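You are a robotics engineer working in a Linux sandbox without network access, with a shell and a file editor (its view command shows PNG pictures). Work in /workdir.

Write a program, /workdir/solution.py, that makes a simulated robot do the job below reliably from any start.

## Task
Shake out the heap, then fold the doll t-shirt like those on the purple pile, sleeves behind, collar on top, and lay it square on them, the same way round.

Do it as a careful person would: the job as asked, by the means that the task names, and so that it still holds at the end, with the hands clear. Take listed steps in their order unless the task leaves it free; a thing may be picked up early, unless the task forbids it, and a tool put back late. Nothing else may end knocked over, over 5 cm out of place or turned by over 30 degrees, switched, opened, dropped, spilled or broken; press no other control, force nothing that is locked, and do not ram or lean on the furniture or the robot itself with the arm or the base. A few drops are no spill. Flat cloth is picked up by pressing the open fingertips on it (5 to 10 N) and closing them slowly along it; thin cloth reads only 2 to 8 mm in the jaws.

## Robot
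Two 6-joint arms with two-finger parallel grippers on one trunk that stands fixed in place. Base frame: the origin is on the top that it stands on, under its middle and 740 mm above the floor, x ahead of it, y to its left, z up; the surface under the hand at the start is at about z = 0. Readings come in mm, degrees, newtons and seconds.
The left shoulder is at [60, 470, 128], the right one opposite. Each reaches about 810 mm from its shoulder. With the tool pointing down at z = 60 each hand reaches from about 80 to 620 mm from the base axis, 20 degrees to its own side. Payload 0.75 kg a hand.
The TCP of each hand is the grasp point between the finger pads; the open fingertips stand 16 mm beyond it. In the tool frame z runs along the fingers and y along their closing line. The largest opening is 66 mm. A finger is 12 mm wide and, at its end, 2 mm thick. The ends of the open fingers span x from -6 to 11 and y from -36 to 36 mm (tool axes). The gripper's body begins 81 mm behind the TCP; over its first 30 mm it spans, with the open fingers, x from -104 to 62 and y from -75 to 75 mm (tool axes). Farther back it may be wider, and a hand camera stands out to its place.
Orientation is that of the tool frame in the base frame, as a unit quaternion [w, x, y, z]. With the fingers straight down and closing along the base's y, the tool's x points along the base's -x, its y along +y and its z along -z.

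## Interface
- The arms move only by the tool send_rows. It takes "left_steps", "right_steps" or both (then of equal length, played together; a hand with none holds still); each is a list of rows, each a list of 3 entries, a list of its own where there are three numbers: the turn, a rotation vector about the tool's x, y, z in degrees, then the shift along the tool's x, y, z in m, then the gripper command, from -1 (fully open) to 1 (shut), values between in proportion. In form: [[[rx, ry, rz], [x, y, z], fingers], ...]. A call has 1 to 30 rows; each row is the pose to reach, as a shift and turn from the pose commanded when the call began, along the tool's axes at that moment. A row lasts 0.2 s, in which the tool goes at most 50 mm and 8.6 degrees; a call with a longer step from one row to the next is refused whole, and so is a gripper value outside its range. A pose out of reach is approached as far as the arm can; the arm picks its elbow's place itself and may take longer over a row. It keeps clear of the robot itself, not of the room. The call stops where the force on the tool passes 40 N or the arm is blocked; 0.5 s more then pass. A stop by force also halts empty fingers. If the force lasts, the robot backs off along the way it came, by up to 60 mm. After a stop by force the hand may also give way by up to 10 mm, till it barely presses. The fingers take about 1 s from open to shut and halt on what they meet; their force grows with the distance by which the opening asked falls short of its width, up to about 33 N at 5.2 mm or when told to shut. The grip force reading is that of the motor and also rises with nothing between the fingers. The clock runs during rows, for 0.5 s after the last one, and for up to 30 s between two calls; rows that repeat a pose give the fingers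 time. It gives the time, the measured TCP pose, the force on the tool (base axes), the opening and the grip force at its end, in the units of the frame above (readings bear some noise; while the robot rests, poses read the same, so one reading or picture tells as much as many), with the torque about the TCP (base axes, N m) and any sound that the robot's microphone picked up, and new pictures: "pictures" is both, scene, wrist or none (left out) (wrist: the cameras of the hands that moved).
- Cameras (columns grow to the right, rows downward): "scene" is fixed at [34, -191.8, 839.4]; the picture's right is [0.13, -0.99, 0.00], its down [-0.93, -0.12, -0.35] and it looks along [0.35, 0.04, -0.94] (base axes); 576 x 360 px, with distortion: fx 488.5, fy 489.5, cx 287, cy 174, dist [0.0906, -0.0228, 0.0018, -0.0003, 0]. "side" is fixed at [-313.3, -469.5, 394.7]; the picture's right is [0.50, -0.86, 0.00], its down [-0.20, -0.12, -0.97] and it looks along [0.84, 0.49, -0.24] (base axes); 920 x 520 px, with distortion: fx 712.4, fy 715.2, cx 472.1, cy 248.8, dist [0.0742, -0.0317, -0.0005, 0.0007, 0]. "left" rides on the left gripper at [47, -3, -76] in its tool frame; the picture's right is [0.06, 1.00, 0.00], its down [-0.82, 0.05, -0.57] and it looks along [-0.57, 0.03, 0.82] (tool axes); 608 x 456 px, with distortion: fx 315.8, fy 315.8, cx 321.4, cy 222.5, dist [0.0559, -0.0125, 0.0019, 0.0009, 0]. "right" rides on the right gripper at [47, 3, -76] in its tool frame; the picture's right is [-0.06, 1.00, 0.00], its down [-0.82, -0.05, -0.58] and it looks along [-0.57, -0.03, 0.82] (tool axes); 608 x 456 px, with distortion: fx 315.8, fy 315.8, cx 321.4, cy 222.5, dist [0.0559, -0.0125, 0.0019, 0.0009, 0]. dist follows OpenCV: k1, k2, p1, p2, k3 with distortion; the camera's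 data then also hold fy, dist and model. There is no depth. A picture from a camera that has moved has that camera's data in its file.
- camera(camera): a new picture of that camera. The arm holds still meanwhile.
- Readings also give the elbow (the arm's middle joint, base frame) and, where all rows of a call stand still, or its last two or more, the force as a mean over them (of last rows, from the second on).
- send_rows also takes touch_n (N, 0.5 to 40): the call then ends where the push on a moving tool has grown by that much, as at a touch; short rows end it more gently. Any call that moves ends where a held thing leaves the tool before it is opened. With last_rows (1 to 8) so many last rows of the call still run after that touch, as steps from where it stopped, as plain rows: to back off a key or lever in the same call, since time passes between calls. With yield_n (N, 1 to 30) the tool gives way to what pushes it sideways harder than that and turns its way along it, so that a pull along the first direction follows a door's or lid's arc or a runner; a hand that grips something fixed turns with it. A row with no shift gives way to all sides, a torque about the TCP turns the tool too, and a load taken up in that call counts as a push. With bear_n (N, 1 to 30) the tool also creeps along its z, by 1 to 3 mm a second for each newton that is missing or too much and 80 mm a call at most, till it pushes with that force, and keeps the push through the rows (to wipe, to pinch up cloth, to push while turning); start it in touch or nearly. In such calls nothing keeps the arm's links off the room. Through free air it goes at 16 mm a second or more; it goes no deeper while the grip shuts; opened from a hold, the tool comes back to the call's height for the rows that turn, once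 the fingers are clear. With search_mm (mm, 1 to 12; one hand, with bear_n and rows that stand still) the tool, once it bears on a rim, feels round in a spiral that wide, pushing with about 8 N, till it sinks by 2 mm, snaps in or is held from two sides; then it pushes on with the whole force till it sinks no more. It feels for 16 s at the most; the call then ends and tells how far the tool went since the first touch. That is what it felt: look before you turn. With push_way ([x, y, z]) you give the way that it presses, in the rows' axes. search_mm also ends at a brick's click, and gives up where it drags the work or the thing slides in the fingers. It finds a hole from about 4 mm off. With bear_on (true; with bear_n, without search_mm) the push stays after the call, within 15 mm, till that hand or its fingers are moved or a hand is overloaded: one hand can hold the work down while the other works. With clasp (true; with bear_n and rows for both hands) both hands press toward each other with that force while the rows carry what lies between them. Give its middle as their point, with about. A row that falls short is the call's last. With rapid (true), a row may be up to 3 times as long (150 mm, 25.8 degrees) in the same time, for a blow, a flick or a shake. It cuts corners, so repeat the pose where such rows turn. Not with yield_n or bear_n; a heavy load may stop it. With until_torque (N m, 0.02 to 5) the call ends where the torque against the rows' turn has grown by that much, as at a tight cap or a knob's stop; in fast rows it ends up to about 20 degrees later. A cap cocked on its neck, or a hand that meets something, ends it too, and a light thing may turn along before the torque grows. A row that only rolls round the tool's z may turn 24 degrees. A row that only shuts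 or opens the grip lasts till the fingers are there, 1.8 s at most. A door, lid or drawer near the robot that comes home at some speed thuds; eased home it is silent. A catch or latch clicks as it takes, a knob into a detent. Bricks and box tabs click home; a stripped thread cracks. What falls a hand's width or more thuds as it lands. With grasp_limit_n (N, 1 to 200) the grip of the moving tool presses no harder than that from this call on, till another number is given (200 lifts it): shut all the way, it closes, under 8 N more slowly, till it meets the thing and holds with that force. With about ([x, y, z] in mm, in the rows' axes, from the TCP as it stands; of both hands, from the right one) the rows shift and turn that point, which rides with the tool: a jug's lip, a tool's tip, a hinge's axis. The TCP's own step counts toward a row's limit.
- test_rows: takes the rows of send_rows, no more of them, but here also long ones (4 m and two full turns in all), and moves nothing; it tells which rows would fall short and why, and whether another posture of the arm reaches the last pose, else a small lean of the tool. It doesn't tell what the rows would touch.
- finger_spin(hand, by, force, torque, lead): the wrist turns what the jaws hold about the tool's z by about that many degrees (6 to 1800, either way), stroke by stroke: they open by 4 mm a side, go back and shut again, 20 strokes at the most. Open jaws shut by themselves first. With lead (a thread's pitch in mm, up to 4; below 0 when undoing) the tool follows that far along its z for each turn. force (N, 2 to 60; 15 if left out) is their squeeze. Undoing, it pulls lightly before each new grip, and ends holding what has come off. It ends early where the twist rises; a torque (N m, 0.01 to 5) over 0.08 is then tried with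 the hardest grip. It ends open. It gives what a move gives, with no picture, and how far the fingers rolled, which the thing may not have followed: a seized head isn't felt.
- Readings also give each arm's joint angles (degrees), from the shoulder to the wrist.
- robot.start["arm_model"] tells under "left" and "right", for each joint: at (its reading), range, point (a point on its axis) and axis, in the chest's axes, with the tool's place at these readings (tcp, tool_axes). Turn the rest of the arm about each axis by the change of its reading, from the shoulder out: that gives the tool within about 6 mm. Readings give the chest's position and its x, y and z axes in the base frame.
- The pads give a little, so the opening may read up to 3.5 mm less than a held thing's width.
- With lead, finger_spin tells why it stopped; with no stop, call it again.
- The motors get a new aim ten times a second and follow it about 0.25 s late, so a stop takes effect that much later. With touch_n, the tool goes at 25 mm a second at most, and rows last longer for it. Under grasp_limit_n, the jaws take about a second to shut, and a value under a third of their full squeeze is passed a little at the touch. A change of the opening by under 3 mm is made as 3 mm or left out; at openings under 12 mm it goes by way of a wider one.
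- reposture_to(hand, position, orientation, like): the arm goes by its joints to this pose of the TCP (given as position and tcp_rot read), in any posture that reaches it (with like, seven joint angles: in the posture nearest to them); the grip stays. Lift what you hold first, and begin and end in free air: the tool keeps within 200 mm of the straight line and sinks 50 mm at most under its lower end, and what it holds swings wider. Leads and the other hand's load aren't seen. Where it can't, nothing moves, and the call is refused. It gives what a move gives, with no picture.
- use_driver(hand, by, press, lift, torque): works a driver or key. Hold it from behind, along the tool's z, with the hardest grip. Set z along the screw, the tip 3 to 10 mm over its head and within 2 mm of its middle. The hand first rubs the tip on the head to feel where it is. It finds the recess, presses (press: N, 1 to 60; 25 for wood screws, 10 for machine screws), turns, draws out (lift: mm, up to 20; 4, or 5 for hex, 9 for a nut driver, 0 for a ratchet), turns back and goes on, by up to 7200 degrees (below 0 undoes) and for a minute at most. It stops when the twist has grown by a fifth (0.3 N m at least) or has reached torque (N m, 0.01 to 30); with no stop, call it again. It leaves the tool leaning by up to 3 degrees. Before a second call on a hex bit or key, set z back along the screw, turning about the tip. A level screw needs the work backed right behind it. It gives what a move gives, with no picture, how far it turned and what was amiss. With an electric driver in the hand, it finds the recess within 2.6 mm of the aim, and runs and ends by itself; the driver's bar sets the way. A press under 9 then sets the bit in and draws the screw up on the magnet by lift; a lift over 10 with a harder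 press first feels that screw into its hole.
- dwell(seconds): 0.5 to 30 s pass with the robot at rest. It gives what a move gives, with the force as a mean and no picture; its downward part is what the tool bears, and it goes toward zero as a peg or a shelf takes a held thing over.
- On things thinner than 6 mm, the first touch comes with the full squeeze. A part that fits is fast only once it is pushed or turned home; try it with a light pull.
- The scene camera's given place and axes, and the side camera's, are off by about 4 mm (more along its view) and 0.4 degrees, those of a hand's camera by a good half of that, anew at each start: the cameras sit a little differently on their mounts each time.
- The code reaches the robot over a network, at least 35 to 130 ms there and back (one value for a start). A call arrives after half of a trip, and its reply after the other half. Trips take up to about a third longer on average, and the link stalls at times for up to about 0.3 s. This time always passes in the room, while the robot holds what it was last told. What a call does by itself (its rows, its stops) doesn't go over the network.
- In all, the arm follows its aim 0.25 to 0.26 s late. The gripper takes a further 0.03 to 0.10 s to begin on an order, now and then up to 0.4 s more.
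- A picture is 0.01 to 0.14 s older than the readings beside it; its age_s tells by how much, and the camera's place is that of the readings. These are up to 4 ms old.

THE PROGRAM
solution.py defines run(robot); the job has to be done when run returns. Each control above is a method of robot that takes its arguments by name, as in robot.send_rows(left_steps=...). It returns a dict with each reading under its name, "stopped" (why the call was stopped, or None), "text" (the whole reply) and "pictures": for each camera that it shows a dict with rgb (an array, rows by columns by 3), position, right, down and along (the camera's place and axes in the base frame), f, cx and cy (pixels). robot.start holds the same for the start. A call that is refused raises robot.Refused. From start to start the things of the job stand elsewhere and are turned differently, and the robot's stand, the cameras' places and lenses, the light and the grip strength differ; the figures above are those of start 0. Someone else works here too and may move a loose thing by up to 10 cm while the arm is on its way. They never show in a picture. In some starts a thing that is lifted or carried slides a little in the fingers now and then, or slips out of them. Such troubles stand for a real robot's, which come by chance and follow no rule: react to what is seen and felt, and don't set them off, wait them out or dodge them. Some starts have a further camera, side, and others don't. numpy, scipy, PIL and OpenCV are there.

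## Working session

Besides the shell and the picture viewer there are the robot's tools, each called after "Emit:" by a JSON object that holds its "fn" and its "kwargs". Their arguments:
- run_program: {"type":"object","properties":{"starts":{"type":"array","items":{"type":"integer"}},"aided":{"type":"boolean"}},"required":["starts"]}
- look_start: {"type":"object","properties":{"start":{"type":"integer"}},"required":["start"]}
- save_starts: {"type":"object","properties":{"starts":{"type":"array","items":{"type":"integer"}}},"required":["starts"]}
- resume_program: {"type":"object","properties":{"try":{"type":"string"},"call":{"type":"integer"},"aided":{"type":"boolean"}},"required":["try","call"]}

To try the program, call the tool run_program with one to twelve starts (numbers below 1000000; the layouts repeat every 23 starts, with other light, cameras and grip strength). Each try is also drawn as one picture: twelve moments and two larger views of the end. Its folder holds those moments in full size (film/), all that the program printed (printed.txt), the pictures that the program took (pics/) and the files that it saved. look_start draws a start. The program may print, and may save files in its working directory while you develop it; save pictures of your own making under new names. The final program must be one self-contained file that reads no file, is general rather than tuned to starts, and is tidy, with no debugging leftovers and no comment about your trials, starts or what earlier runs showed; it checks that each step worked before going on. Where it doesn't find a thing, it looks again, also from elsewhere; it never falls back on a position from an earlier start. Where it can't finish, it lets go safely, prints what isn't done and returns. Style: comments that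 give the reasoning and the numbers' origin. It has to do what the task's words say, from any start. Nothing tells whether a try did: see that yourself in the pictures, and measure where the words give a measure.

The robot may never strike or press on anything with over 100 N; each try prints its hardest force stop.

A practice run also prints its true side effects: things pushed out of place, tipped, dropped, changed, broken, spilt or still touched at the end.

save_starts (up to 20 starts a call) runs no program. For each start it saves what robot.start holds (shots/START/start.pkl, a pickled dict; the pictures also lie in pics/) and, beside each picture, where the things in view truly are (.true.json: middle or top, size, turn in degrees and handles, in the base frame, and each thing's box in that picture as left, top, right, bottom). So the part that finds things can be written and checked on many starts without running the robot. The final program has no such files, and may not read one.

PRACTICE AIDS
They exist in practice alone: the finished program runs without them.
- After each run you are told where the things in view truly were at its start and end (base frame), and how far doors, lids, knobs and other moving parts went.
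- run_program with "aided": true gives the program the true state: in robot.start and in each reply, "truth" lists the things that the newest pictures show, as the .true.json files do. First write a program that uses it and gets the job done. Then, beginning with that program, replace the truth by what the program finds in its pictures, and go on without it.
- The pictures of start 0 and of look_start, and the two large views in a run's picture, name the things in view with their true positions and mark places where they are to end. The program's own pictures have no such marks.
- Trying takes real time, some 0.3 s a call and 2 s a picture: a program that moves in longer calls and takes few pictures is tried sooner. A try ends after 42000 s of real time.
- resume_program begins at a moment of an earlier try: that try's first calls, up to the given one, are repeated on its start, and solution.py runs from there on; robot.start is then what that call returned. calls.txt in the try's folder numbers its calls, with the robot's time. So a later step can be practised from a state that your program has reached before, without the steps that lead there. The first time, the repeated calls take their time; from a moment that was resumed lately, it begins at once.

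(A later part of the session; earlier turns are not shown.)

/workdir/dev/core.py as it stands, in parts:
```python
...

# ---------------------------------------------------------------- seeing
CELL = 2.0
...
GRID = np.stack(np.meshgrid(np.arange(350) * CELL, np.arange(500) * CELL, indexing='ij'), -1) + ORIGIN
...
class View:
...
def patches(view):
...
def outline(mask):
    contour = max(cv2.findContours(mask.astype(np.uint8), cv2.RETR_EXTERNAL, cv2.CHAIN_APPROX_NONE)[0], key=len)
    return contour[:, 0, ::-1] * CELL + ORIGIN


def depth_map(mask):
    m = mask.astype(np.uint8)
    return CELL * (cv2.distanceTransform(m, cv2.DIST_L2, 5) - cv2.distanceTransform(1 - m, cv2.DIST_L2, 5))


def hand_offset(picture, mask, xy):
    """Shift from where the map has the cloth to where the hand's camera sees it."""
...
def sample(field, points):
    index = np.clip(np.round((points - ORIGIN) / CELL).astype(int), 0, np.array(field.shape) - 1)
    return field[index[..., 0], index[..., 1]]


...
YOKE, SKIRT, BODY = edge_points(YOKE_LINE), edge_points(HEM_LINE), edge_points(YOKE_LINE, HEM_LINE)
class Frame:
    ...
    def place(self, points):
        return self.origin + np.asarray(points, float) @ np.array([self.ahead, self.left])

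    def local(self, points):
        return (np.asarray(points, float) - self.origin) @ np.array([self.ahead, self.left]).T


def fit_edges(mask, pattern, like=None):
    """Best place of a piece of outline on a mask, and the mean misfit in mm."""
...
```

View /workdir/view/a.png

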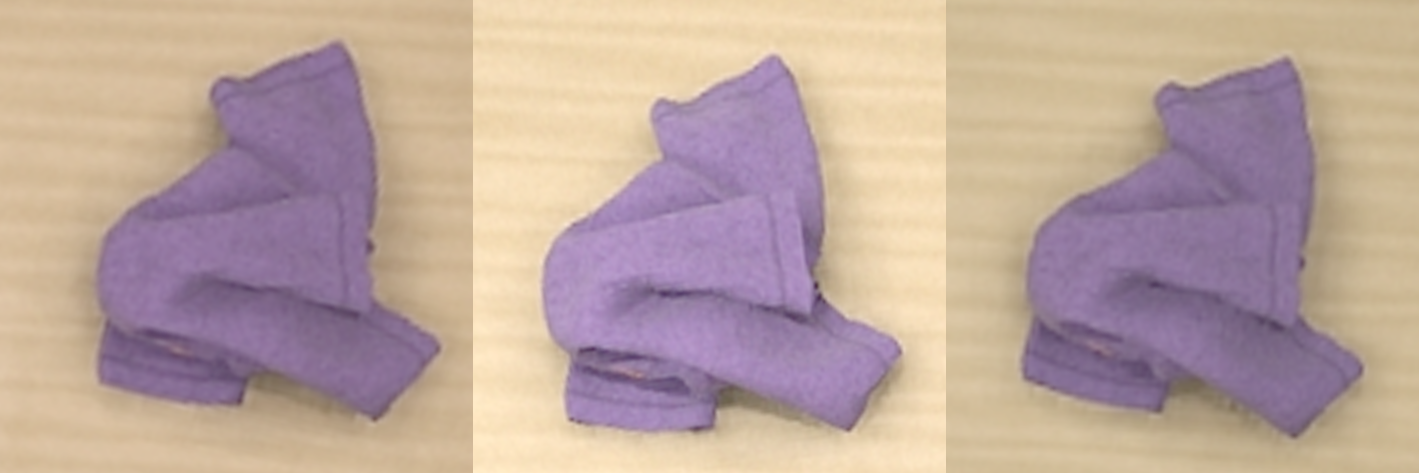

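```bash
cd /workdir && cp dev/core.py dev/core_old.py && python3 - <<'E'
s=open('dev/core.py').read()
seeing=s[s.index("# ---------------------------------------------------------------- seeing"):]
motion='''from collections import namedtuple

import cv2
import numpy as np
from scipy.spatial.transform import Rotation as Rot

HANDS = ('left', 'right')
TIP = 16.0
UP = np.array([0.0, 0.0, 1.0])
UPPER_ARM, FOREARM, HAND = 306.0, 300.0, 216.0
SHOULDER = {'left': np.array([60.0, 470.0, 128.0]), 'right': np.array([60.0, -470.0, 128.0])}
HAND_BALLS = np.array([[0, 0, -20, 18], [0, 20, -60, 25], [0, -20, -60, 25], [0, 48, -108, 30], [0, -48, -108, 30],
                       [0, 0, -115, 42], [52, 0, -92, 18], [-95, 0, -135, 38], [0, 0, -170, 42], [0, 0, -216, 48]], float)


def unit(deg):
    return np.array([np.cos(np.radians(deg)), np.sin(np.radians(deg))])


def heading(v):
    return float(np.degrees(np.arctan2(v[1], v[0])))


def wrap(deg):
    return (deg + 180.0) % 360.0 - 180.0


def at(xy, z):
    return np.array([xy[0], xy[1], float(z)])


def radial(hand, xy):
    return heading(np.asarray(xy[:2]) - SHOULDER[hand][:2])


def leaning(lean):
    return cv2.Rodrigues(np.radians([lean[1], -lean[0], 0.0]))[0]


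class Pose(namedtuple('Pose', 'tip yaw lean width')):
    @property
    def axes(self):
        c, s = unit(self.yaw)
        return leaning(self.lean) @ np.array([[-c, -s, 0.0], [-s, c, 0.0], [0.0, 0.0, -1.0]])

    def but(self, **changes):
        return self._replace(**changes)

    def shifted(self, xy, z=0.0):
        return self.but(tip=self.tip + at(xy, z))

    def toward(self, other, part):
        return Pose(*(a + part * (b - a) for a, b in zip(self[:3], other[:3])), other.width)


UPRIGHT = np.zeros(2)
STILL = np.zeros(2)


def elbow_of(hand, wrist):
    d = wrist - SHOULDER[hand]
    r, span = np.hypot(d[0], d[1]), np.linalg.norm(d)
    cosine = (span ** 2 + UPPER_ARM ** 2 - FOREARM ** 2) / (2 * span * UPPER_ARM)
    rise = np.arctan2(d[2], r) + np.arccos(np.clip(cosine, -1, 1))
    return SHOULDER[hand] + UPPER_ARM * at(d[:2] / r * np.cos(rise), np.sin(rise))


def strain(hand, pose):
    """0 where the arm takes the pose with ease, else roughly mm beyond."""
    axes = pose.axes
    wrist = pose.tip - HAND * axes[:, 2]
    elbow = elbow_of(hand, wrist)
    bend = np.degrees(np.arccos(np.clip((wrist - elbow) @ axes[:, 2] / FOREARM, -1, 1)))
    lowest = (pose.tip[2] + HAND_BALLS[3:, :3] @ axes[2] - HAND_BALLS[3:, 3]).min()
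    excess = (np.linalg.norm(wrist - SHOULDER[hand]) - 585.0, 4.0 * (bend - 120.0), -512.0 - elbow[1],
              240.0 - elbow[2], 22.0 - lowest)
    return sum(max(0.0, e) for e in excess)


def eased(hand, pose):
    least = strain(hand, pose)
    best, outward = pose, unit(radial(hand, pose.tip))
    for extra in sorted(np.arange(-50.0, 76.0, 1.5), key=abs):
        if least == 0:
            break
        option = pose.but(lean=pose.lean + extra * outward)
        excess = strain(hand, option)
        if excess < least:
            least, best = excess, option
    return best


def balls(hand, pose):
    centres = pose.tip + HAND_BALLS[:, :3] @ pose.axes.T
    forearm = np.linspace(centres[-1], elbow_of(hand, centres[-1]), 5)[1:]
    return np.vstack([centres, forearm]), np.append(HAND_BALLS[:, 3], [38.0] * 4)


def clearance(left, right):
    (a, ra), (b, rb) = balls('left', left), balls('right', right)
    return (np.linalg.norm(a[:, None] - b, axis=-1) - ra[:, None] - rb).min()


def room(hand, pose):
    centres, radii = balls(hand, pose)
    return min((np.hypot(centres[:, 0], centres[:, 1]) - radii).min() - 40.0, (centres[:, 1] - radii).min() + 630.0,
               690.0 - (centres[:, 0] + radii).max())


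def rows_between(a, b, step, turn=8.0):
    (ra, rb) = a.axes, b.axes
    shift = np.linalg.norm(b.tip - a.tip - TIP * (rb[:, 2] - ra[:, 2]))
    return max(1, int(np.ceil(max(shift / step, np.degrees(Rot.from_matrix(ra.T @ rb).magnitude()) / turn))))


class Halt(Exception):
    pass


class Arms:
    def __init__(self, robot):
        self.robot = robot
        self.reading = dict(robot.start)
        self.pose = {hand: self.measured(hand) for hand in HANDS}

    def measured(self, hand):
        w, x, y, z = self.reading[hand + '_tcp_rot']
        axes = Rot.from_quat([x, y, z, w]).as_matrix()
        tip = np.array(self.reading[hand + '_position']) + TIP * axes[:, 2]
        lean = np.degrees(np.arccos(np.clip(-axes[2, 2], -1, 1))) * unit(heading(axes[:, 2]))
        yaw = heading(leaning(lean).T @ axes[:, 1]) - 90.0
        width = self.width(hand)
        return Pose(tip, radial(hand, tip) + wrap(yaw - radial(hand, tip)), lean, width if width > 14 else 0.0)

    def width(self, hand):
        return self.reading[hand + '_grip_width']

    def picture(self, camera):
        reply = self.robot.camera(camera=camera)
        self.reading.update(reply)
        return reply['pictures'][camera]

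    def play(self, rows, **options):
        audit(self, rows)
        for first in range(0, len(next(iter(rows.values()))), 30):
            batch = {hand: poses[first:first + 30] for hand, poses in rows.items()}
            steps = {}
            for hand, poses in batch.items():
                base = self.pose[hand].axes
                origin = self.pose[hand].tip - TIP * base[:, 2]
                steps[hand + '_steps'] = [
                    [np.degrees(Rot.from_matrix(base.T @ pose.axes).as_rotvec()).tolist(),
                     (base.T @ (pose.tip - TIP * pose.axes[:, 2] - origin) / 1000.0).tolist(),
                     float(np.clip(1.0 - pose.width / 33.0, -1, 1))] for pose in poses]
            reply = self.robot.send_rows(**steps, **options)
            self.reading.update(reply)
            note(reply)
            cut_short = reply['stopped'] or 'out of reach' in reply['text']
            for hand, poses in batch.items():
                self.pose[hand] = poses[-1]
                if cut_short:
                    self.pose[hand] = self.measured(hand).but(width=poses[0].width)
                elif 'bear_n' in options:
                    self.pose[hand] = poses[-1].but(tip=at(poses[-1].tip, self.measured(hand).tip[2] - 7.0))
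            if cut_short:
                return False
        return True

    def move(self, ways, step=45.0, rest=0, **options):
        legs = max(len(way) for way in ways.values())
        rows = {hand: [self.pose[hand]] for hand in ways}
        for leg in range(legs):
            start = {hand: rows[hand][-1] for hand in ways}
            goal = {hand: eased(hand, way[min(leg, len(way) - 1)]) for hand, way in ways.items()}
            count = max(max(rows_between(start[hand], goal[hand], 0.95 * step, 7.5),
                            int(abs(goal[hand].yaw - start[hand].yaw) / 7.5)) for hand in ways)
            for part in np.arange(1, count + 1) / count:
                last = {hand: rows[hand][-1] for hand in ways}
                aim = {hand: eased(hand, start[hand].toward(goal[hand], part)) for hand in ways}
                pieces = max(rows_between(last[hand], aim[hand], step, 8.4) for hand in ways)
                for hand in ways:
                    rows[hand] += [last[hand].toward(aim[hand], (k + 1) / pieces) for k in range(pieces)]
        return self.play({hand: poses[1:] + poses[-1:] * rest for hand, poses in rows.items()}, **options)

    def pinch(self, sweeps, force=7.0):
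        down = np.mean([self.pose[hand].axes.T @ -UP for hand in sweeps], axis=0)
        parts = [0.0] * 5 + list(np.arange(1, 9) / 8) + [1.0] * 2
        rows = {hand: [self.pose[hand].shifted(part * sweep).but(width=(1 - part) * self.pose[hand].width) for part in parts]
                for hand, sweep in sweeps.items()}
        return self.play(rows, bear_n=force, push_way=(down / np.linalg.norm(down)).tolist())


'''
open('dev/core.py','w').write(motion+seeing)
E
cat > dev/dbg.py <<'E'

np.set_printoptions(precision=1,suppress=True,linewidth=220)
_LOG=open('log.txt','w')
def log(*a):
    print(*[round(float(x),1) if isinstance(x,(float,np.floating)) else x for x in a],file=_LOG,flush=True)
def truth(A,name='purple'):
    T=A.reading.get('truth')
    if not T: return None
    if isinstance(T,dict): T=T.get('things',T)
    T=[t for t in T if name in t['name']]
    return max(T,key=lambda t:t['centre'][2]) if T else None
def brief(A):
    t=truth(A)
    return '' if t is None else f"oc={np.array(t['own_corners']).astype(int).tolist()} neck={np.array(t['neck']).astype(int).tolist()} open={t['lies_open']} top={t['top_z']}"
def rep(A,tag,hands=HANDS):
    s=f"{tag} t={A.reading['time']:.1f}"
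    for h in hands:
        p=A.measured(h).tip; s+=f" | {h[0]} {p.round().astype(int)} e={(p-A.pose[h].tip).round().astype(int)} w={A.width(h)}"
    log(s)
PILES=[(313,-485,22),(398,-467,-22),(263,-432,6),(301,-444,8),(339,-481,-14),(325,-430,-2),(392,-432,-15),(437,-415,38),(375,-488,-17),(410,-411,29),(377,-479,-22),(390,-464,-21),(347,-470,11),(430,-455,25),(405,-473,-30),(336,-401,6),(386,-427,-27),(312,-421,-8),(418,-426,10),(444,-480,28),(371,-375,-20),(393,-377,-19),(307,-406,24)]
def layout(A):
    t=truth(A,'folded')
    return int(np.argmin([np.hypot(p[0]-t['centre'][0],p[1]-t['centre'][1]) for p in PILES]))
def note(reply):
    for l in reply['text'].split('\n'):
        if l.strip() and not l.startswith(('time','left_','right_','chest','pictures','left joints','right joints','stops so')): log('   TEXT',l[:200])
def audit(A,rows):
    n=len(next(iter(rows.values())))
    P=[{h:rows[h][k] if h in rows else A.pose[h] for h in HANDS} for k in range(n)]
    c=[clearance(p['left'],p['right']) for p in P]; k=int(np.argmin(c))
    if c[k]<20: log('   NEAR',c[k],P[k]['left'].tip,P[k]['right'].tip)
    for h in rows:
        for name,f,lim in (('STRAIN',lambda p:strain(h,p),1),('ROOM',lambda p:-room(h,p),-15),('ROLL',lambda p:abs(p.yaw-radial(h,p.tip)),155)):
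            p=max(rows[h],key=f)
            if f(p)>lim: log('   '+name,h,f(p),p.tip,p.yaw,p.lean)
E
cat > dev/job.py <<'E'


# ---------------------------------------------------------------- pinching and letting go
Grasp = namedtuple('Grasp', 'pose sweep cost')
PARK = {'left': Pose(np.array([300.0, 390.0, 190.0]), -20.0, UPRIGHT, 44.0),
        'right': Pose(np.array([380.0, -480.0, 190.0]), 0.0, UPRIGHT, 44.0)}


def grasp_options(hand, depth, end, closing, slack, width, need, inward=None, yaw=None):
    centres = end + np.stack(np.meshgrid(*[np.arange(-40.0, 41.0, 2.0)] * 2), -1).reshape(-1, 2)
    options = []
    for off in np.arange(-slack, slack + 1.0, 10.0):
        along, across = unit(closing + off), unit(closing + off + 90.0)
        line = np.linspace(-width / 2, width / 2, 12)[:, None] * along
        cost = np.linalg.norm(centres - end, axis=1) + 0.15 * abs(off) * (slack < 80)
        for side in (-11.0, 0.0, 11.0):
            under = sample(depth, centres[:, None] + line + side * across)
            cost += 2.0 * np.maximum(0.0, need - (under > 0).mean(1) * width) + 0.15 * under.max(1) * (slack >= 80)
        centre = centres[cost.argmin()]
        sweep = STILL if inward is None else width / 2 * along * np.sign(along @ inward)
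        for turn in (90.0, -90.0):
            twist = wrap(closing + off + turn - radial(hand, centre))
            facing = radial(hand, centre) + twist
            if abs(twist) > 140 or (yaw is not None and abs(wrap(facing - yaw)) > 90):
                continue
            for tilt in np.arange(-20.0, 46.0, 5.0):
                pose = Pose(at(centre, 0.0), facing, tilt * unit(facing), width)
                if all(strain(hand, pose.shifted(STILL, z)) == 0 for z in (3.0, 35.0)) and room(hand, pose) > 15:
                    options.append(Grasp(pose, sweep, cost.min() + 0.03 * abs(twist) + 0.1 * abs(tilt - 10.0)))
    return sorted(options, key=lambda grasp: grasp.cost)


def choose(options):
    if not all(options.values()):
        raise Halt('the shirt lies out of reach')
    if len(options) == 1:
        return {hand: found[0] for hand, found in options.items()}
    pairs = sorted(((a, b) for a in options['left'] for b in options['right']), key=lambda p: p[0].cost + p[1].cost)
    for left, right in pairs[:3000]:
        if clearance(left.pose, right.pose) > 40:
            return {'left': left, 'right': right}
    raise Halt('the hands have no room side by side')


def park(arms):
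    arms.move({hand: [pose.but(tip=at(pose.tip, max(pose.tip[2], 80.0))), PARK[hand]] for hand, pose in arms.pose.items()}, step=48)


def take(arms, mask, grasps):
    def above(pose):
        return [pose.but(tip=pose.tip - 110.0 * pose.axes[:, 2]), pose.shifted(STILL, 35.0)]
    for h, g in grasps.items(): log(' grasp', h, g.pose.tip[:2], g.pose.yaw, g.pose.lean, g.cost)
    if not arms.move({hand: above(grasp.pose) for hand, grasp in grasps.items()}):
        raise Halt('blocked on the way to the shirt')
    offsets, aims = {}, {}
    for hand, grasp in grasps.items():
        offsets[hand], match = hand_offset(arms.picture(hand), mask, grasp.pose.tip)
        log(' offset', hand, offsets[hand], match * 100)
        aims[hand] = grasp.pose.shifted(offsets[hand] - 3.0 * unit(radial(hand, grasp.pose.tip)))
    for attempt in range(3):
        arms.move({hand: [aim.shifted(STILL, 10.0)] for hand, aim in aims.items()})
        arms.pinch({hand: grasps[hand].sweep for hand in aims}); rep(arms, 'pinch', aims)
        middle = GRID[mask].mean(0)
        aims = {hand: aim.shifted(6.0 * unit(heading(middle - aim.tip[:2]))).but(width=aim.width + 6.0)
                for hand, aim in aims.items() if arms.width(hand) < 0.9}
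        if not aims:
            return offsets
        arms.move({hand: [arms.pose[hand].but(width=aim.width).shifted(STILL, 30.0), aim.shifted(STILL, 30.0)] for hand, aim in aims.items()})
    raise Halt('the fingers closed empty')


def carry(arms, ways, **options):
    if not arms.move(ways, **options) or min(arms.width(hand) for hand in ways) < 0.5:
        rep(arms, 'LOST')
        raise Halt('the shirt slipped')


def let_go(arms, ways, width=28.0, wipe=22.0):
    opened = {hand: arms.pose[hand].but(width=width) for hand in ways}
    arms.move({hand: [opened[hand], opened[hand].shifted(wipe * way, 2.0), opened[hand].shifted((wipe + 12.0) * way, 40.0)]
               for hand, way in ways.items()}, step=16)


def look(arms, near):
    park(arms)
    view = View(arms.picture('scene')); log('LOOK', brief(arms))
    return view, min(patches(view), key=lambda patch: np.linalg.norm(GRID[patch].mean(0) - near))


# ---------------------------------------------------------------- shaking out
def abreast(centre, z, half, turn=0.0, yaws=(-90.0, 90.0), inward=24.0):
    out = unit(90.0 + turn)
    return {hand: Pose(at(np.array(centre) + side * half * out, z), yaw, -side * inward * out, 0.0)
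            for hand, side, yaw in zip(HANDS, (1, -1), yaws)}


def together(*stations):
    return {hand: [station[hand] for station in stations] for hand in stations[0]}


def shake(arms):
    high = {hand: eased(hand, pose.shifted(STILL, 40.0)) for hand, pose in arms.pose.items()}
    carry(arms, {hand: [high[hand]] for hand in HANDS})
    carry(arms, {hand: [pose.shifted(STILL, z) for z in (-100.0, -100.0, 0.0, 0.0) * 2 + (-40.0,)] for hand, pose in high.items()},
          step=140, rapid=True, rest=2)


def open_by_ends(arms, mask):
    edge = outline(mask)
    spans = np.linalg.norm(edge[:, None] - edge, axis=-1)
    ends = sorted(edge[list(np.unravel_index(spans.argmax(), spans.shape))], key=lambda p: -p[1])
    depth = depth_map(mask)
    take(arms, mask, choose({hand: grasp_options(hand, depth, end, 0.0, 90.0, 42.0, 38.0, yaw=radial(hand, end)) for hand, end in zip(HANDS, ends)}))
    left, right = (arms.pose[hand] for hand in HANDS)
    top = abreast((320, -45), 380, 175)
    carry(arms, {'right': [right.shifted(STILL, 70.0), abreast((360, -45), 250, 125)['right'], abreast((330, -45), 380, 135)['right'], top['right']],
                 'left': [left.shifted(STILL, 22.0), abreast((330, -45), 25, 70)['left'], abreast((330, -45), 60, 70)['left'], top['left']]})
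    shake(arms); rep(arms, 'shaken'); log(brief(arms))
    carry(arms, together(abreast((220, -45), 300, 175), abreast((230, -45), 230, 175), abreast((445, -45), 100, 175), abreast((335, -45), 12, 178)))
    let_go(arms, {'left': unit(90), 'right': unit(-90)}, wipe=5.0)


def lay_face_down(arms, mask, shirt, out):
    depth = depth_map(mask)
    edge = shirt.local(outline(mask))
    options = {}
    for hand, side in zip(HANDS, (1, -1)):
        band = edge[np.abs(edge[:, 1] - side * out) < 4]
        end = shirt.place(band[band[:, 0].argmax()])
        options[hand] = grasp_options(hand, depth, end, shirt.angle + side * 20.0, 10.0, 40.0, 32.0, yaw=-side * 90.0)
    take(arms, mask, choose(options))
    half = np.linalg.norm(arms.pose['left'].tip[:2] - arms.pose['right'].tip[:2]) / 2 + 4.0
    carry(arms, together({hand: pose.shifted(STILL, 70.0) for hand, pose in arms.pose.items()},
                         abreast((350, -45), 250, half), abreast((320, -45), 380, half)))
    shake(arms); rep(arms, 'shaken'); log(brief(arms))
    yaws = (-75.0, 175.0)
    hang = 338.0 - 0.4 * (half - 20.0)
    last = -240.0 + (338.0 - hang) + 12.0
    carry(arms, together(abreast((305, 20), 375, half, 45.0, (-80.0, 130.0), 15.0), abreast((300, 100), hang + 45, half, 90.0, yaws, 10.0)), rest=2)
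    arms.picture('side')
    carry(arms, together(abreast((300, 100), hang - 5, half, 90.0, yaws, 10.0), abreast((300, last), 14, half, 90.0, yaws, 10.0))); rep(arms, 'laid')
    let_go(arms, {hand: unit(-90) for hand in HANDS})


# ---------------------------------------------------------------- folding
def swing(arms, ends, rise, height, leans=None, pieces=8):
    ways = {}
    for hand, end in ends.items():
        start, pose = arms.measured(hand).tip, arms.pose[hand]
        radius = np.linalg.norm(end - start[:2]) / 2
        ways[hand] = []
        for angle in np.linspace(0.0, np.pi, pieces + 1)[1:]:
            part = (1 - np.cos(angle)) / 2
            tip = at(start[:2] + part * (end - start[:2]), start[2] + (rise * radius + 5.0) * np.sin(angle) + height * angle / np.pi)
            ways[hand].append(pose.but(tip=tip, lean=pose.lean + part * (STILL if leans is None else leans[hand])))
    carry(arms, ways, step=30); rep(arms, 'swung', ends)


def fold_side(arms, mask, shirt, side):
    edge, depth, inward = shirt.local(outline(mask)), depth_map(mask), -side * shirt.left
    upper = edge[edge[:, 0] > -190]
    sleeve, corner = upper[np.argmax(side * upper[:, 1])], edge[np.argmax(side * edge[:, 1] - edge[:, 0])]
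    log('sleeve', sleeve, 'corner', corner)
    offsets = take(arms, mask, choose({
        'right': grasp_options('right', depth, shirt.place(sleeve), shirt.angle + 90, 10.0, 44.0, 36.0, inward, 90.0),
        'left': grasp_options('left', depth, shirt.place(corner + [6, 0]), shirt.angle + 90, 0.0, 40.0, 32.0, inward, -90.0)}))
    ends = {}
    for hand, line in (('right', 90.0), ('left', 80.0)):
        held = shirt.local(arms.measured(hand).tip[:2] - offsets[hand]); log(' from', hand, held)
        ends[hand] = shirt.place([held[0], side * min(2 * line - side * held[1], line - 28.0)]) + offsets[hand]
    swing(arms, ends, 0.7, 13.0, {hand: -20.0 * inward for hand in HANDS})
    arms.picture('side')
    let_go(arms, {hand: inward for hand in HANDS})


def fold_in_half(arms, mask, shirt, two):
    edge, depth = shirt.local(outline(mask)), depth_map(mask)
    low = edge[edge[:, 0] < edge[:, 0].min() + 60]
    middle = (low[:, 1].min() + low[:, 1].max()) / 2
    spots = {'left': middle + 50.0, 'right': middle - 50.0} if two else {'right': middle}
    options = {}
    for hand, across in spots.items():
        band = edge[np.abs(edge[:, 1] - across) < 5]
        options[hand] = grasp_options(hand, depth, shirt.place(band[band[:, 0].argmin()]), shirt.angle, 30.0, 44.0, 36.0, shirt.ahead)
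    offsets = take(arms, mask, choose(options))
    ends = {}
    for hand in spots:
        held = shirt.local(arms.measured(hand).tip[:2] - offsets[hand]); log(' from', hand, held)
        ends[hand] = shirt.place([-2 * 186.0 - held[0], held[1]]) + offsets[hand]
    swing(arms, ends, 0.45, 24.0, None if two else {'right': -25.0 * shirt.ahead}, pieces=10)
    arms.picture('side')
    let_go(arms, {hand: shirt.ahead for hand in spots}, wipe=30.0)


def stack(arms, mask, shirt, pile):
    edge = shirt.local(outline(mask))
    middle = (edge[:, 1].min() + edge[:, 1].max()) / 2
    crease = edge[np.abs(edge[:, 1] - middle) < 30][:, 0].min(); log('packet', edge.min(0), edge.max(0), crease)
    take(arms, mask, choose({'right': grasp_options('right', depth_map(mask), shirt.place([crease, middle]), shirt.angle, 0.0, 40.0, 26.0, shirt.ahead, 180.0)}))
    pose = arms.pose['right']
    carry(arms, {'right': [pose.shifted(10 * shirt.ahead, 80), pose.shifted(70 * shirt.ahead, 170).but(lean=UPRIGHT), pose.shifted(70 * shirt.ahead, 235).but(lean=UPRIGHT)]}, step=25, rest=2)
    arms.picture('side')
    yaw = pose.yaw + wrap(pile.angle - shirt.angle - 180.0)
    way = [Pose(at(pile.place([v, 0]), z), yaw, UPRIGHT, 0.0) for v, z in ((125, 235), (120, 195), (50, 130), (-20, 85), (-66, 58))]
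    carry(arms, {'right': way[:1]}, step=30, rest=3); arms.picture('side')
    carry(arms, {'right': way[1:3]}, step=20); arms.picture('side')
    carry(arms, {'right': way[3:]}, step=20); rep(arms, 'laid', ['right']); arms.picture('side')
    let_go(arms, {'right': -pile.ahead}, 36.0, 14.0)
    pose = arms.pose['right']
    arms.move({'right': [pose.shifted([40, 0], 60), Pose(np.array([330.0, -120.0, 200.0]), 50.0, UPRIGHT, 44.0)]})
    arms.picture('scene'); arms.picture('side'); log('END', brief(arms))


def run(robot):
    arms = Arms(robot); n = layout(arms); out = (95.0, 125.0, 150.0)[n % 3]; two = n // 3 % 2; log('layout', n, out, two)
    pile = Frame(PILES[n][:2], PILES[n][2])
    try:
        view, mask = look(arms, truth(arms)['centre'][:2])
        open_by_ends(arms, mask)
        view, mask = look(arms, (320, -45))
        shirt, misfit = fit_edges(mask, YOKE, Frame((440, -45), 0)); log('yoke', shirt.origin, shirt.angle, misfit)
        lay_face_down(arms, mask, shirt, out)
        view, mask = look(arms, (300, -70))
        shirt, misfit = fit_edges(mask, BODY); log('body', shirt.origin, shirt.angle, misfit)
        if misfit > 6: raise Halt('not flat')
        for side in (1, -1):
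            fold_side(arms, mask, shirt, side)
            view, mask = look(arms, (300, -70))
        fold_in_half(arms, mask, shirt, two)
        view, mask = look(arms, (300, -150))
        stack(arms, mask, shirt, pile)
    except Halt as why:
        print('halt', why); log('HALT', why)
E
cat > dev/build.sh <<'E'
cd /workdir; cat dev/core.py dev/dbg.py dev/job.py > solution.py
E
sh dev/build.sh
cat > dev/fake.py <<'E'
"""Kinematic dry run with synthetic pictures: checks code paths, reach and clearances."""
import sys,pickle,os,time,numpy as np,cv2
from scipy.spatial.transform import Rotation as Rot
os.chdir('/tmp'); src=open('/workdir/solution.py').read(); S={}; exec(compile(src,'solution.py','exec'),S)
class Fake:
    class Refused(Exception): pass
    def __init__(s,n):
        s.start=pickle.load(open(f'/workdir/shots/{n}/start.pkl','rb')); s.r={k:v for k,v in s.start.items() if k!='truth'}; s.t=0
    def send_rows(s,**k):
        for h in ('left','right'):
            rows=k.get(h+'_steps')
            if not rows: continue
            assert len(rows)<=30
            w,x,y,z=s.r[h+'_tcp_rot']; R=Rot.from_quat([x,y,z,w]); p=np.array(s.r[h+'_position']); lp,lR=p,R; m=3 if k.get('rapid') else 1
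            for rv,d,g in rows:
                q=p+R.apply(np.array(d)*1000); Q=R*Rot.from_rotvec(np.radians(rv))
                assert np.linalg.norm(q-lp)<=50*m and np.degrees((lR.inv()*Q).magnitude())<=8.6*m,(h,np.linalg.norm(q-lp),np.degrees((lR.inv()*Q).magnitude()))
                lp,lR=q,Q
            if 'bear_n' in k: lp=lp-[0,0,7]
            x,y,z,w=lR.as_quat(); s.r[h+'_position']=lp.tolist(); s.r[h+'_tcp_rot']=[w,x,y,z]; s.r[h+'_grip_width']=max(3,33*(1-g)); n=len(rows)
        s.t+=.2*n+.6
        return dict(s.r,stopped=None,text='',time=s.t)
    def camera(s,camera): return dict(s.r,time=s.t,pictures={camera:s.start['pictures'].get(camera)})
def shape(frame,pts):
    m=np.zeros(S['GRID'].shape[:2],np.uint8); P=(frame.place(pts)-S['ORIGIN'])/S['CELL']
    cv2.fillPoly(m,[P[:,::-1].round().astype(np.int32)],1); return m>0
half=[(-9,18),(0,41),(-33,105),(-75,203),(-146,176),(-135,128),(-338,128)]
FULL=S['mirrored'](half)+half
if __name__=='__main__':
    n=int(sys.argv[1]); R=Fake(n); A=S['Arms'](R); F=S['Frame']; S['hand_offset']=lambda *a:(np.zeros(2),1.)
    t=time.time(); S['park'](A)
    v=S['View'](R.start['pictures']['scene']); m=max(S['patches'](v),key=lambda p:S['GRID'][p].mean(0)[1])
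    S['open_by_ends'](A,m); S['park'](A)
    f=F((440,-45),0); S['lay_face_down'](A,shape(f,FULL),f,float(sys.argv[2])); S['park'](A)
    f=F((300,-240),-90)
    for side in (1,-1): S['fold_side'](A,shape(f,FULL),f,side); S['park'](A)
    S['fold_in_half'](A,shape(f,[(0,80),(-338,72),(-338,-72),(0,-80)]),f,int(sys.argv[3])); S['park'](A)
    P=S['PILES'][n]; S['stack'](A,shape(f,[(0,80),(-178,76),(-178,-76),(0,-80)]),f,F(P[:2],P[2]))
    print('cpu',time.time()-t,'sim',R.t); print(open('log.txt').read())
E
python3 dev/fake.py 2 95 1 | grep -v -E "offset|^pinch|^$|from|swung"; for a in "20 150 0" "19 125 1"; do python3 dev/fake.py $a | grep -E "^   |cpu|Error"; done
```

```text
cpu 1.6974287033081055 sim 131.19999999999996
 grasp left [318. -62.] -20.0 [18.8 -6.8] 26.9
 grasp right [ 470. -170.] 20.0 [9.4 3.4] 27.6
shaken t=18.8 | l [320 130 387] e=[0 0 7] w=3 | r [ 320 -220  387] e=[0 0 7] w=3
 grasp left [402.  44.] -70.0 [ 3.4 -9.4] 13.2
 grasp right [ 402. -132.] 70.0 [13.7 37.6] 17.2
shaken t=41.8 | l [320  49 387] e=[0 0 7] w=3 | r [ 320 -139  387] e=[0 0 7] w=3
   NEAR 3.3 [222.1  93.3 364.2] [382.9  26.7 364.2]
   NEAR 15.6 [205.8  40.3 245.4] [394.2  40.3 245.4]
laid t=48.6 | l [ 206 -198   21] e=[0 0 7] w=3 | r [ 394 -198   21] e=[0 0 7] w=3
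sleeve [-76. 204.] corner [-338.  128.]
 grasp left [416.  86.] -90.0 [  0. -10.] 14.7
 grasp right [ 484. -158.] 100.0 [-1.7  9.8] 24.3
sleeve [ -76. -204.] corner [-338. -128.]
 grasp left [184.  86.] -90.0 [  0. -10.] 14.0
 grasp right [ 116. -158.] 80.0 [1.7 9.8] 22.4
 grasp left [354.  84.] 0.0 [-5. -0.] 17.1
 grasp right [254.  84.] 0.0 [40.  0.] 19.1
   ROOM right 30.4 [183.3  84.   84.3] 0.0 [40.  0.]
packet [-178.  -80.] [ 0. 80.] -178.0
 grasp right [300. -68.] 180.0 [-10.   0.] 9.6
laid t=126.8 | r [ 197 -439   65] e=[0 0 7] w=3
END 
cpu 1.1620867252349854 sim 129.59999999999997
cpu 1.6217451095581055 sim 131.39999999999995
   ROOM right 30.4 [183.3  84.   84.3] 0.0 [40.  0.]
```

```bash
cd /workdir && python3 - <<'E'
s=open('dev/job.py').read()
s=s.replace("return [pose.but(tip=pose.tip - 110.0 * pose.axes[:, 2]), pose.shifted(STILL, 35.0)]","return [pose.shifted(STILL, 95.0), pose.shifted(STILL, 35.0)]")
s=s.replace("0.1 * abs(tilt - 10.0)","0.004 * (tilt - 5.0) ** 2")
s=s.replace("40.0, 32.0, yaw=-side * 90.0)","40.0, 32.0, yaw=-90.0)")
s=s.replace('''def abreast(centre, z, half, turn=0.0, yaws=(-90.0, 90.0), inward=24.0):
    out = unit(90.0 + turn)
    return {hand: Pose(at(np.array(centre) + side * half * out, z), yaw, -side * inward * out, 0.0)
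            for hand, side, yaw in zip(HANDS, (1, -1), yaws)}''','''def abreast(centre, z, half, turn=0.0, yaws=(-90.0, 90.0), leans=(24.0, 24.0)):
    out = unit(90.0 + turn)
    return {hand: Pose(at(np.array(centre) + side * half * out, z), yaw, -side * inward * out, 0.0)
            for hand, side, yaw, inward in zip(HANDS, (1, -1), yaws, leans)}''')
s=s.replace('''                         abreast((350, -45), 250, half), abreast((320, -45), 380, half)))''','''                         abreast((350, -45), 250, half, 0.0, yaws), abreast((320, -45), 380, half, 0.0, yaws)))''')
s=s.replace('''    half = np.linalg.norm(arms.pose['left'].tip[:2] - arms.pose['right'].tip[:2]) / 2 + 4.0
''','''    half = np.linalg.norm(arms.pose['left'].tip[:2] - arms.pose['right'].tip[:2]) / 2 + 4.0
    yaws = (-70.0, -100.0)
''')
s=s.replace("    yaws = (-75.0, 175.0)\n","    yaws, leans = (-60.0, -10.0), (15.0, 0.0)\n")
s=s.replace("45.0, (-80.0, 130.0), 15.0)","45.0, (-65.0, -55.0), (24.0, 10.0))").replace("yaws, 10.0)","yaws, leans)")
open('dev/job.py','w').write(s)
E
sh dev/build.sh; python3 dev/fake.py 2 95 1 | grep -E "^   |cpu|Error|grasp"; for a in "20 150 0" "19 125 1" "0 95 0" "7 95 1"; do python3 dev/fake.py $a | grep -E "^   |cpu|Error"; done
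```

```text
Traceback (most recent call last):
  File "/workdir/dev/fake.py", line 34, in <module>
    f=F((440,-45),0); S['lay_face_down'](A,shape(f,FULL),f,float(sys.argv[2])); S['park'](A)
                      ~~~~~~~~~~~~~~~~~~^^^^^^^^^^^^^^^^^^^^^^^^^^^^^^^^^^^^^^
  File "solution.py", line 505, in lay_face_down
    take(arms, mask, choose(options))
                     ~~~~~~^^^^^^^^^
  File "solution.py", line 409, in choose
    raise Halt('the shirt lies out of reach')
Halt: the shirt lies out of reach
Traceback (most recent call last):
  File "/workdir/dev/fake.py", line 34, in <module>
    f=F((440,-45),0); S['lay_face_down'](A,shape(f,FULL),f,float(sys.argv[2])); S['park'](A)
                      ~~~~~~~~~~~~~~~~~~^^^^^^^^^^^^^^^^^^^^^^^^^^^^^^^^^^^^^^
  File "solution.py", line 505, in lay_face_down
    take(arms, mask, choose(options))
                     ~~~~~~^^^^^^^^^
  File "solution.py", line 409, in choose
    raise Halt('the shirt lies out of reach')
Halt: the shirt lies out of reach
Traceback (most recent call last):
  File "/workdir/dev/fake.py", line 34, in <module>
    f=F((440,-45),0); S['lay_face_down'](A,shape(f,FULL),f,float(sys.argv[2])); S['park'](A)
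                      ~~~~~~~~~~~~~~~~~~^^^^^^^^^^^^^^^^^^^^^^^^^^^^^^^^^^^^^^
  File "solution.py", line 505, in lay_face_down
    take(arms, mask, choose(options))
                     ~~~~~~^^^^^^^^^
  File "solution.py", line 409, in choose
    raise Halt('the shirt lies out of reach')
Halt: the shirt lies out of reach
Traceback (most recent call last):
  File "/workdir/dev/fake.py", line 34, in <module>
    f=F((440,-45),0); S['lay_face_down'](A,shape(f,FULL),f,float(sys.argv[2])); S['park'](A)
                      ~~~~~~~~~~~~~~~~~~^^^^^^^^^^^^^^^^^^^^^^^^^^^^^^^^^^^^^^
  File "solution.py", line 505, in lay_face_down
    take(arms, mask, choose(options))
                     ~~~~~~^^^^^^^^^
  File "solution.py", line 409, in choose
    raise Halt('the shirt lies out of reach')
Halt: the shirt lies out of reach
Traceback (most recent call last):
  File "/workdir/dev/fake.py", line 34, in <module>
    f=F((440,-45),0); S['lay_face_down'](A,shape(f,FULL),f,float(sys.argv[2])); S['park'](A)
                      ~~~~~~~~~~~~~~~~~~^^^^^^^^^^^^^^^^^^^^^^^^^^^^^^^^^^^^^^
  File "solution.py", line 505, in lay_face_down
    take(arms, mask, choose(options))
                     ~~~~~~^^^^^^^^^
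  File "solution.py", line 409, in choose
    raise Halt('the shirt lies out of reach')
Halt: the shirt lies out of reach
```

```bash
cd /workdir && sed -i 's/shirt.angle + side \* 20.0, 10.0/shirt.angle + side * 10.0, 20.0/; s/abs(twist) > 140/abs(twist) > 148/; s/yaws = (-70.0, -100.0)/yaws = (-75.0, -85.0)/' dev/job.py; sh dev/build.sh; python3 dev/fake.py 2 95 1 2>&1| grep -E "^   [A-Z]|cpu|Halt|grasp"; for a in "20 150 0" "19 125 1" "0 95 0" "7 95 1"; do python3 dev/fake.py $a 2>&1| grep -E "^   [A-Z]|cpu|Halt"; done
```

```text
cpu 1.5381779670715332 sim 128.99999999999994
 grasp left [318. -62.] -20.0 [14.1 -5.1] 26.3
 grasp right [ 470. -170.] 20.0 [-4.7 -1.7] 28.0
 grasp left [402.  44.] -70.0 [  5.1 -14.1] 15.1
 grasp right [ 400. -132.] -100.0 [-0. -0.] 19.7
 grasp left [416.  86.] -90.0 [  0. -10.] 14.8
 grasp right [ 484. -158.] 100.0 [-1.7  9.8] 24.4
 grasp left [184.  86.] -90.0 [  0. -10.] 14.1
 grasp right [ 116. -158.] 80.0 [1.7 9.8] 22.5
 grasp left [354.  84.] 0.0 [-15.  -0.] 17.2
 grasp right [254.  84.] 0.0 [35.  0.] 19.7
 grasp right [300. -68.] 180.0 [-5.  0.] 9.6
cpu 1.9141440391540527 sim 127.99999999999996
   ROOM left -5.1 [152.9 -54.  133.2] -60.0 [ 16.5 -10.4]
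   ROOM left -9.0 [ 152.9 -211.1   54. ] -60.0 [ 19.3 -30.2]
   ROOM left -6.1 [ 152.9 -211.1   80. ] -60.0 [ 19.6 -32.7]
cpu 1.6155409812927246 sim 129.39999999999995
cpu 1.3448748588562012 sim 128.19999999999996
cpu 1.9892594814300537 sim 128.79999999999995
```

```bash
cd /workdir && sed -i 's/(95.0, 125.0, 150.0)/(95.0, 120.0, 142.0)/; s/abreast((300, 100)/abreast((308, 100)/g; s/abreast((300, last)/abreast((308, last)/' dev/job.py; sh dev/build.sh; python3 dev/fake.py 2 142 1 2>&1| grep -E "^   [A-Z]|cpu|Halt"
```

```text
cpu 1.4200451374053955 sim 128.99999999999994
```

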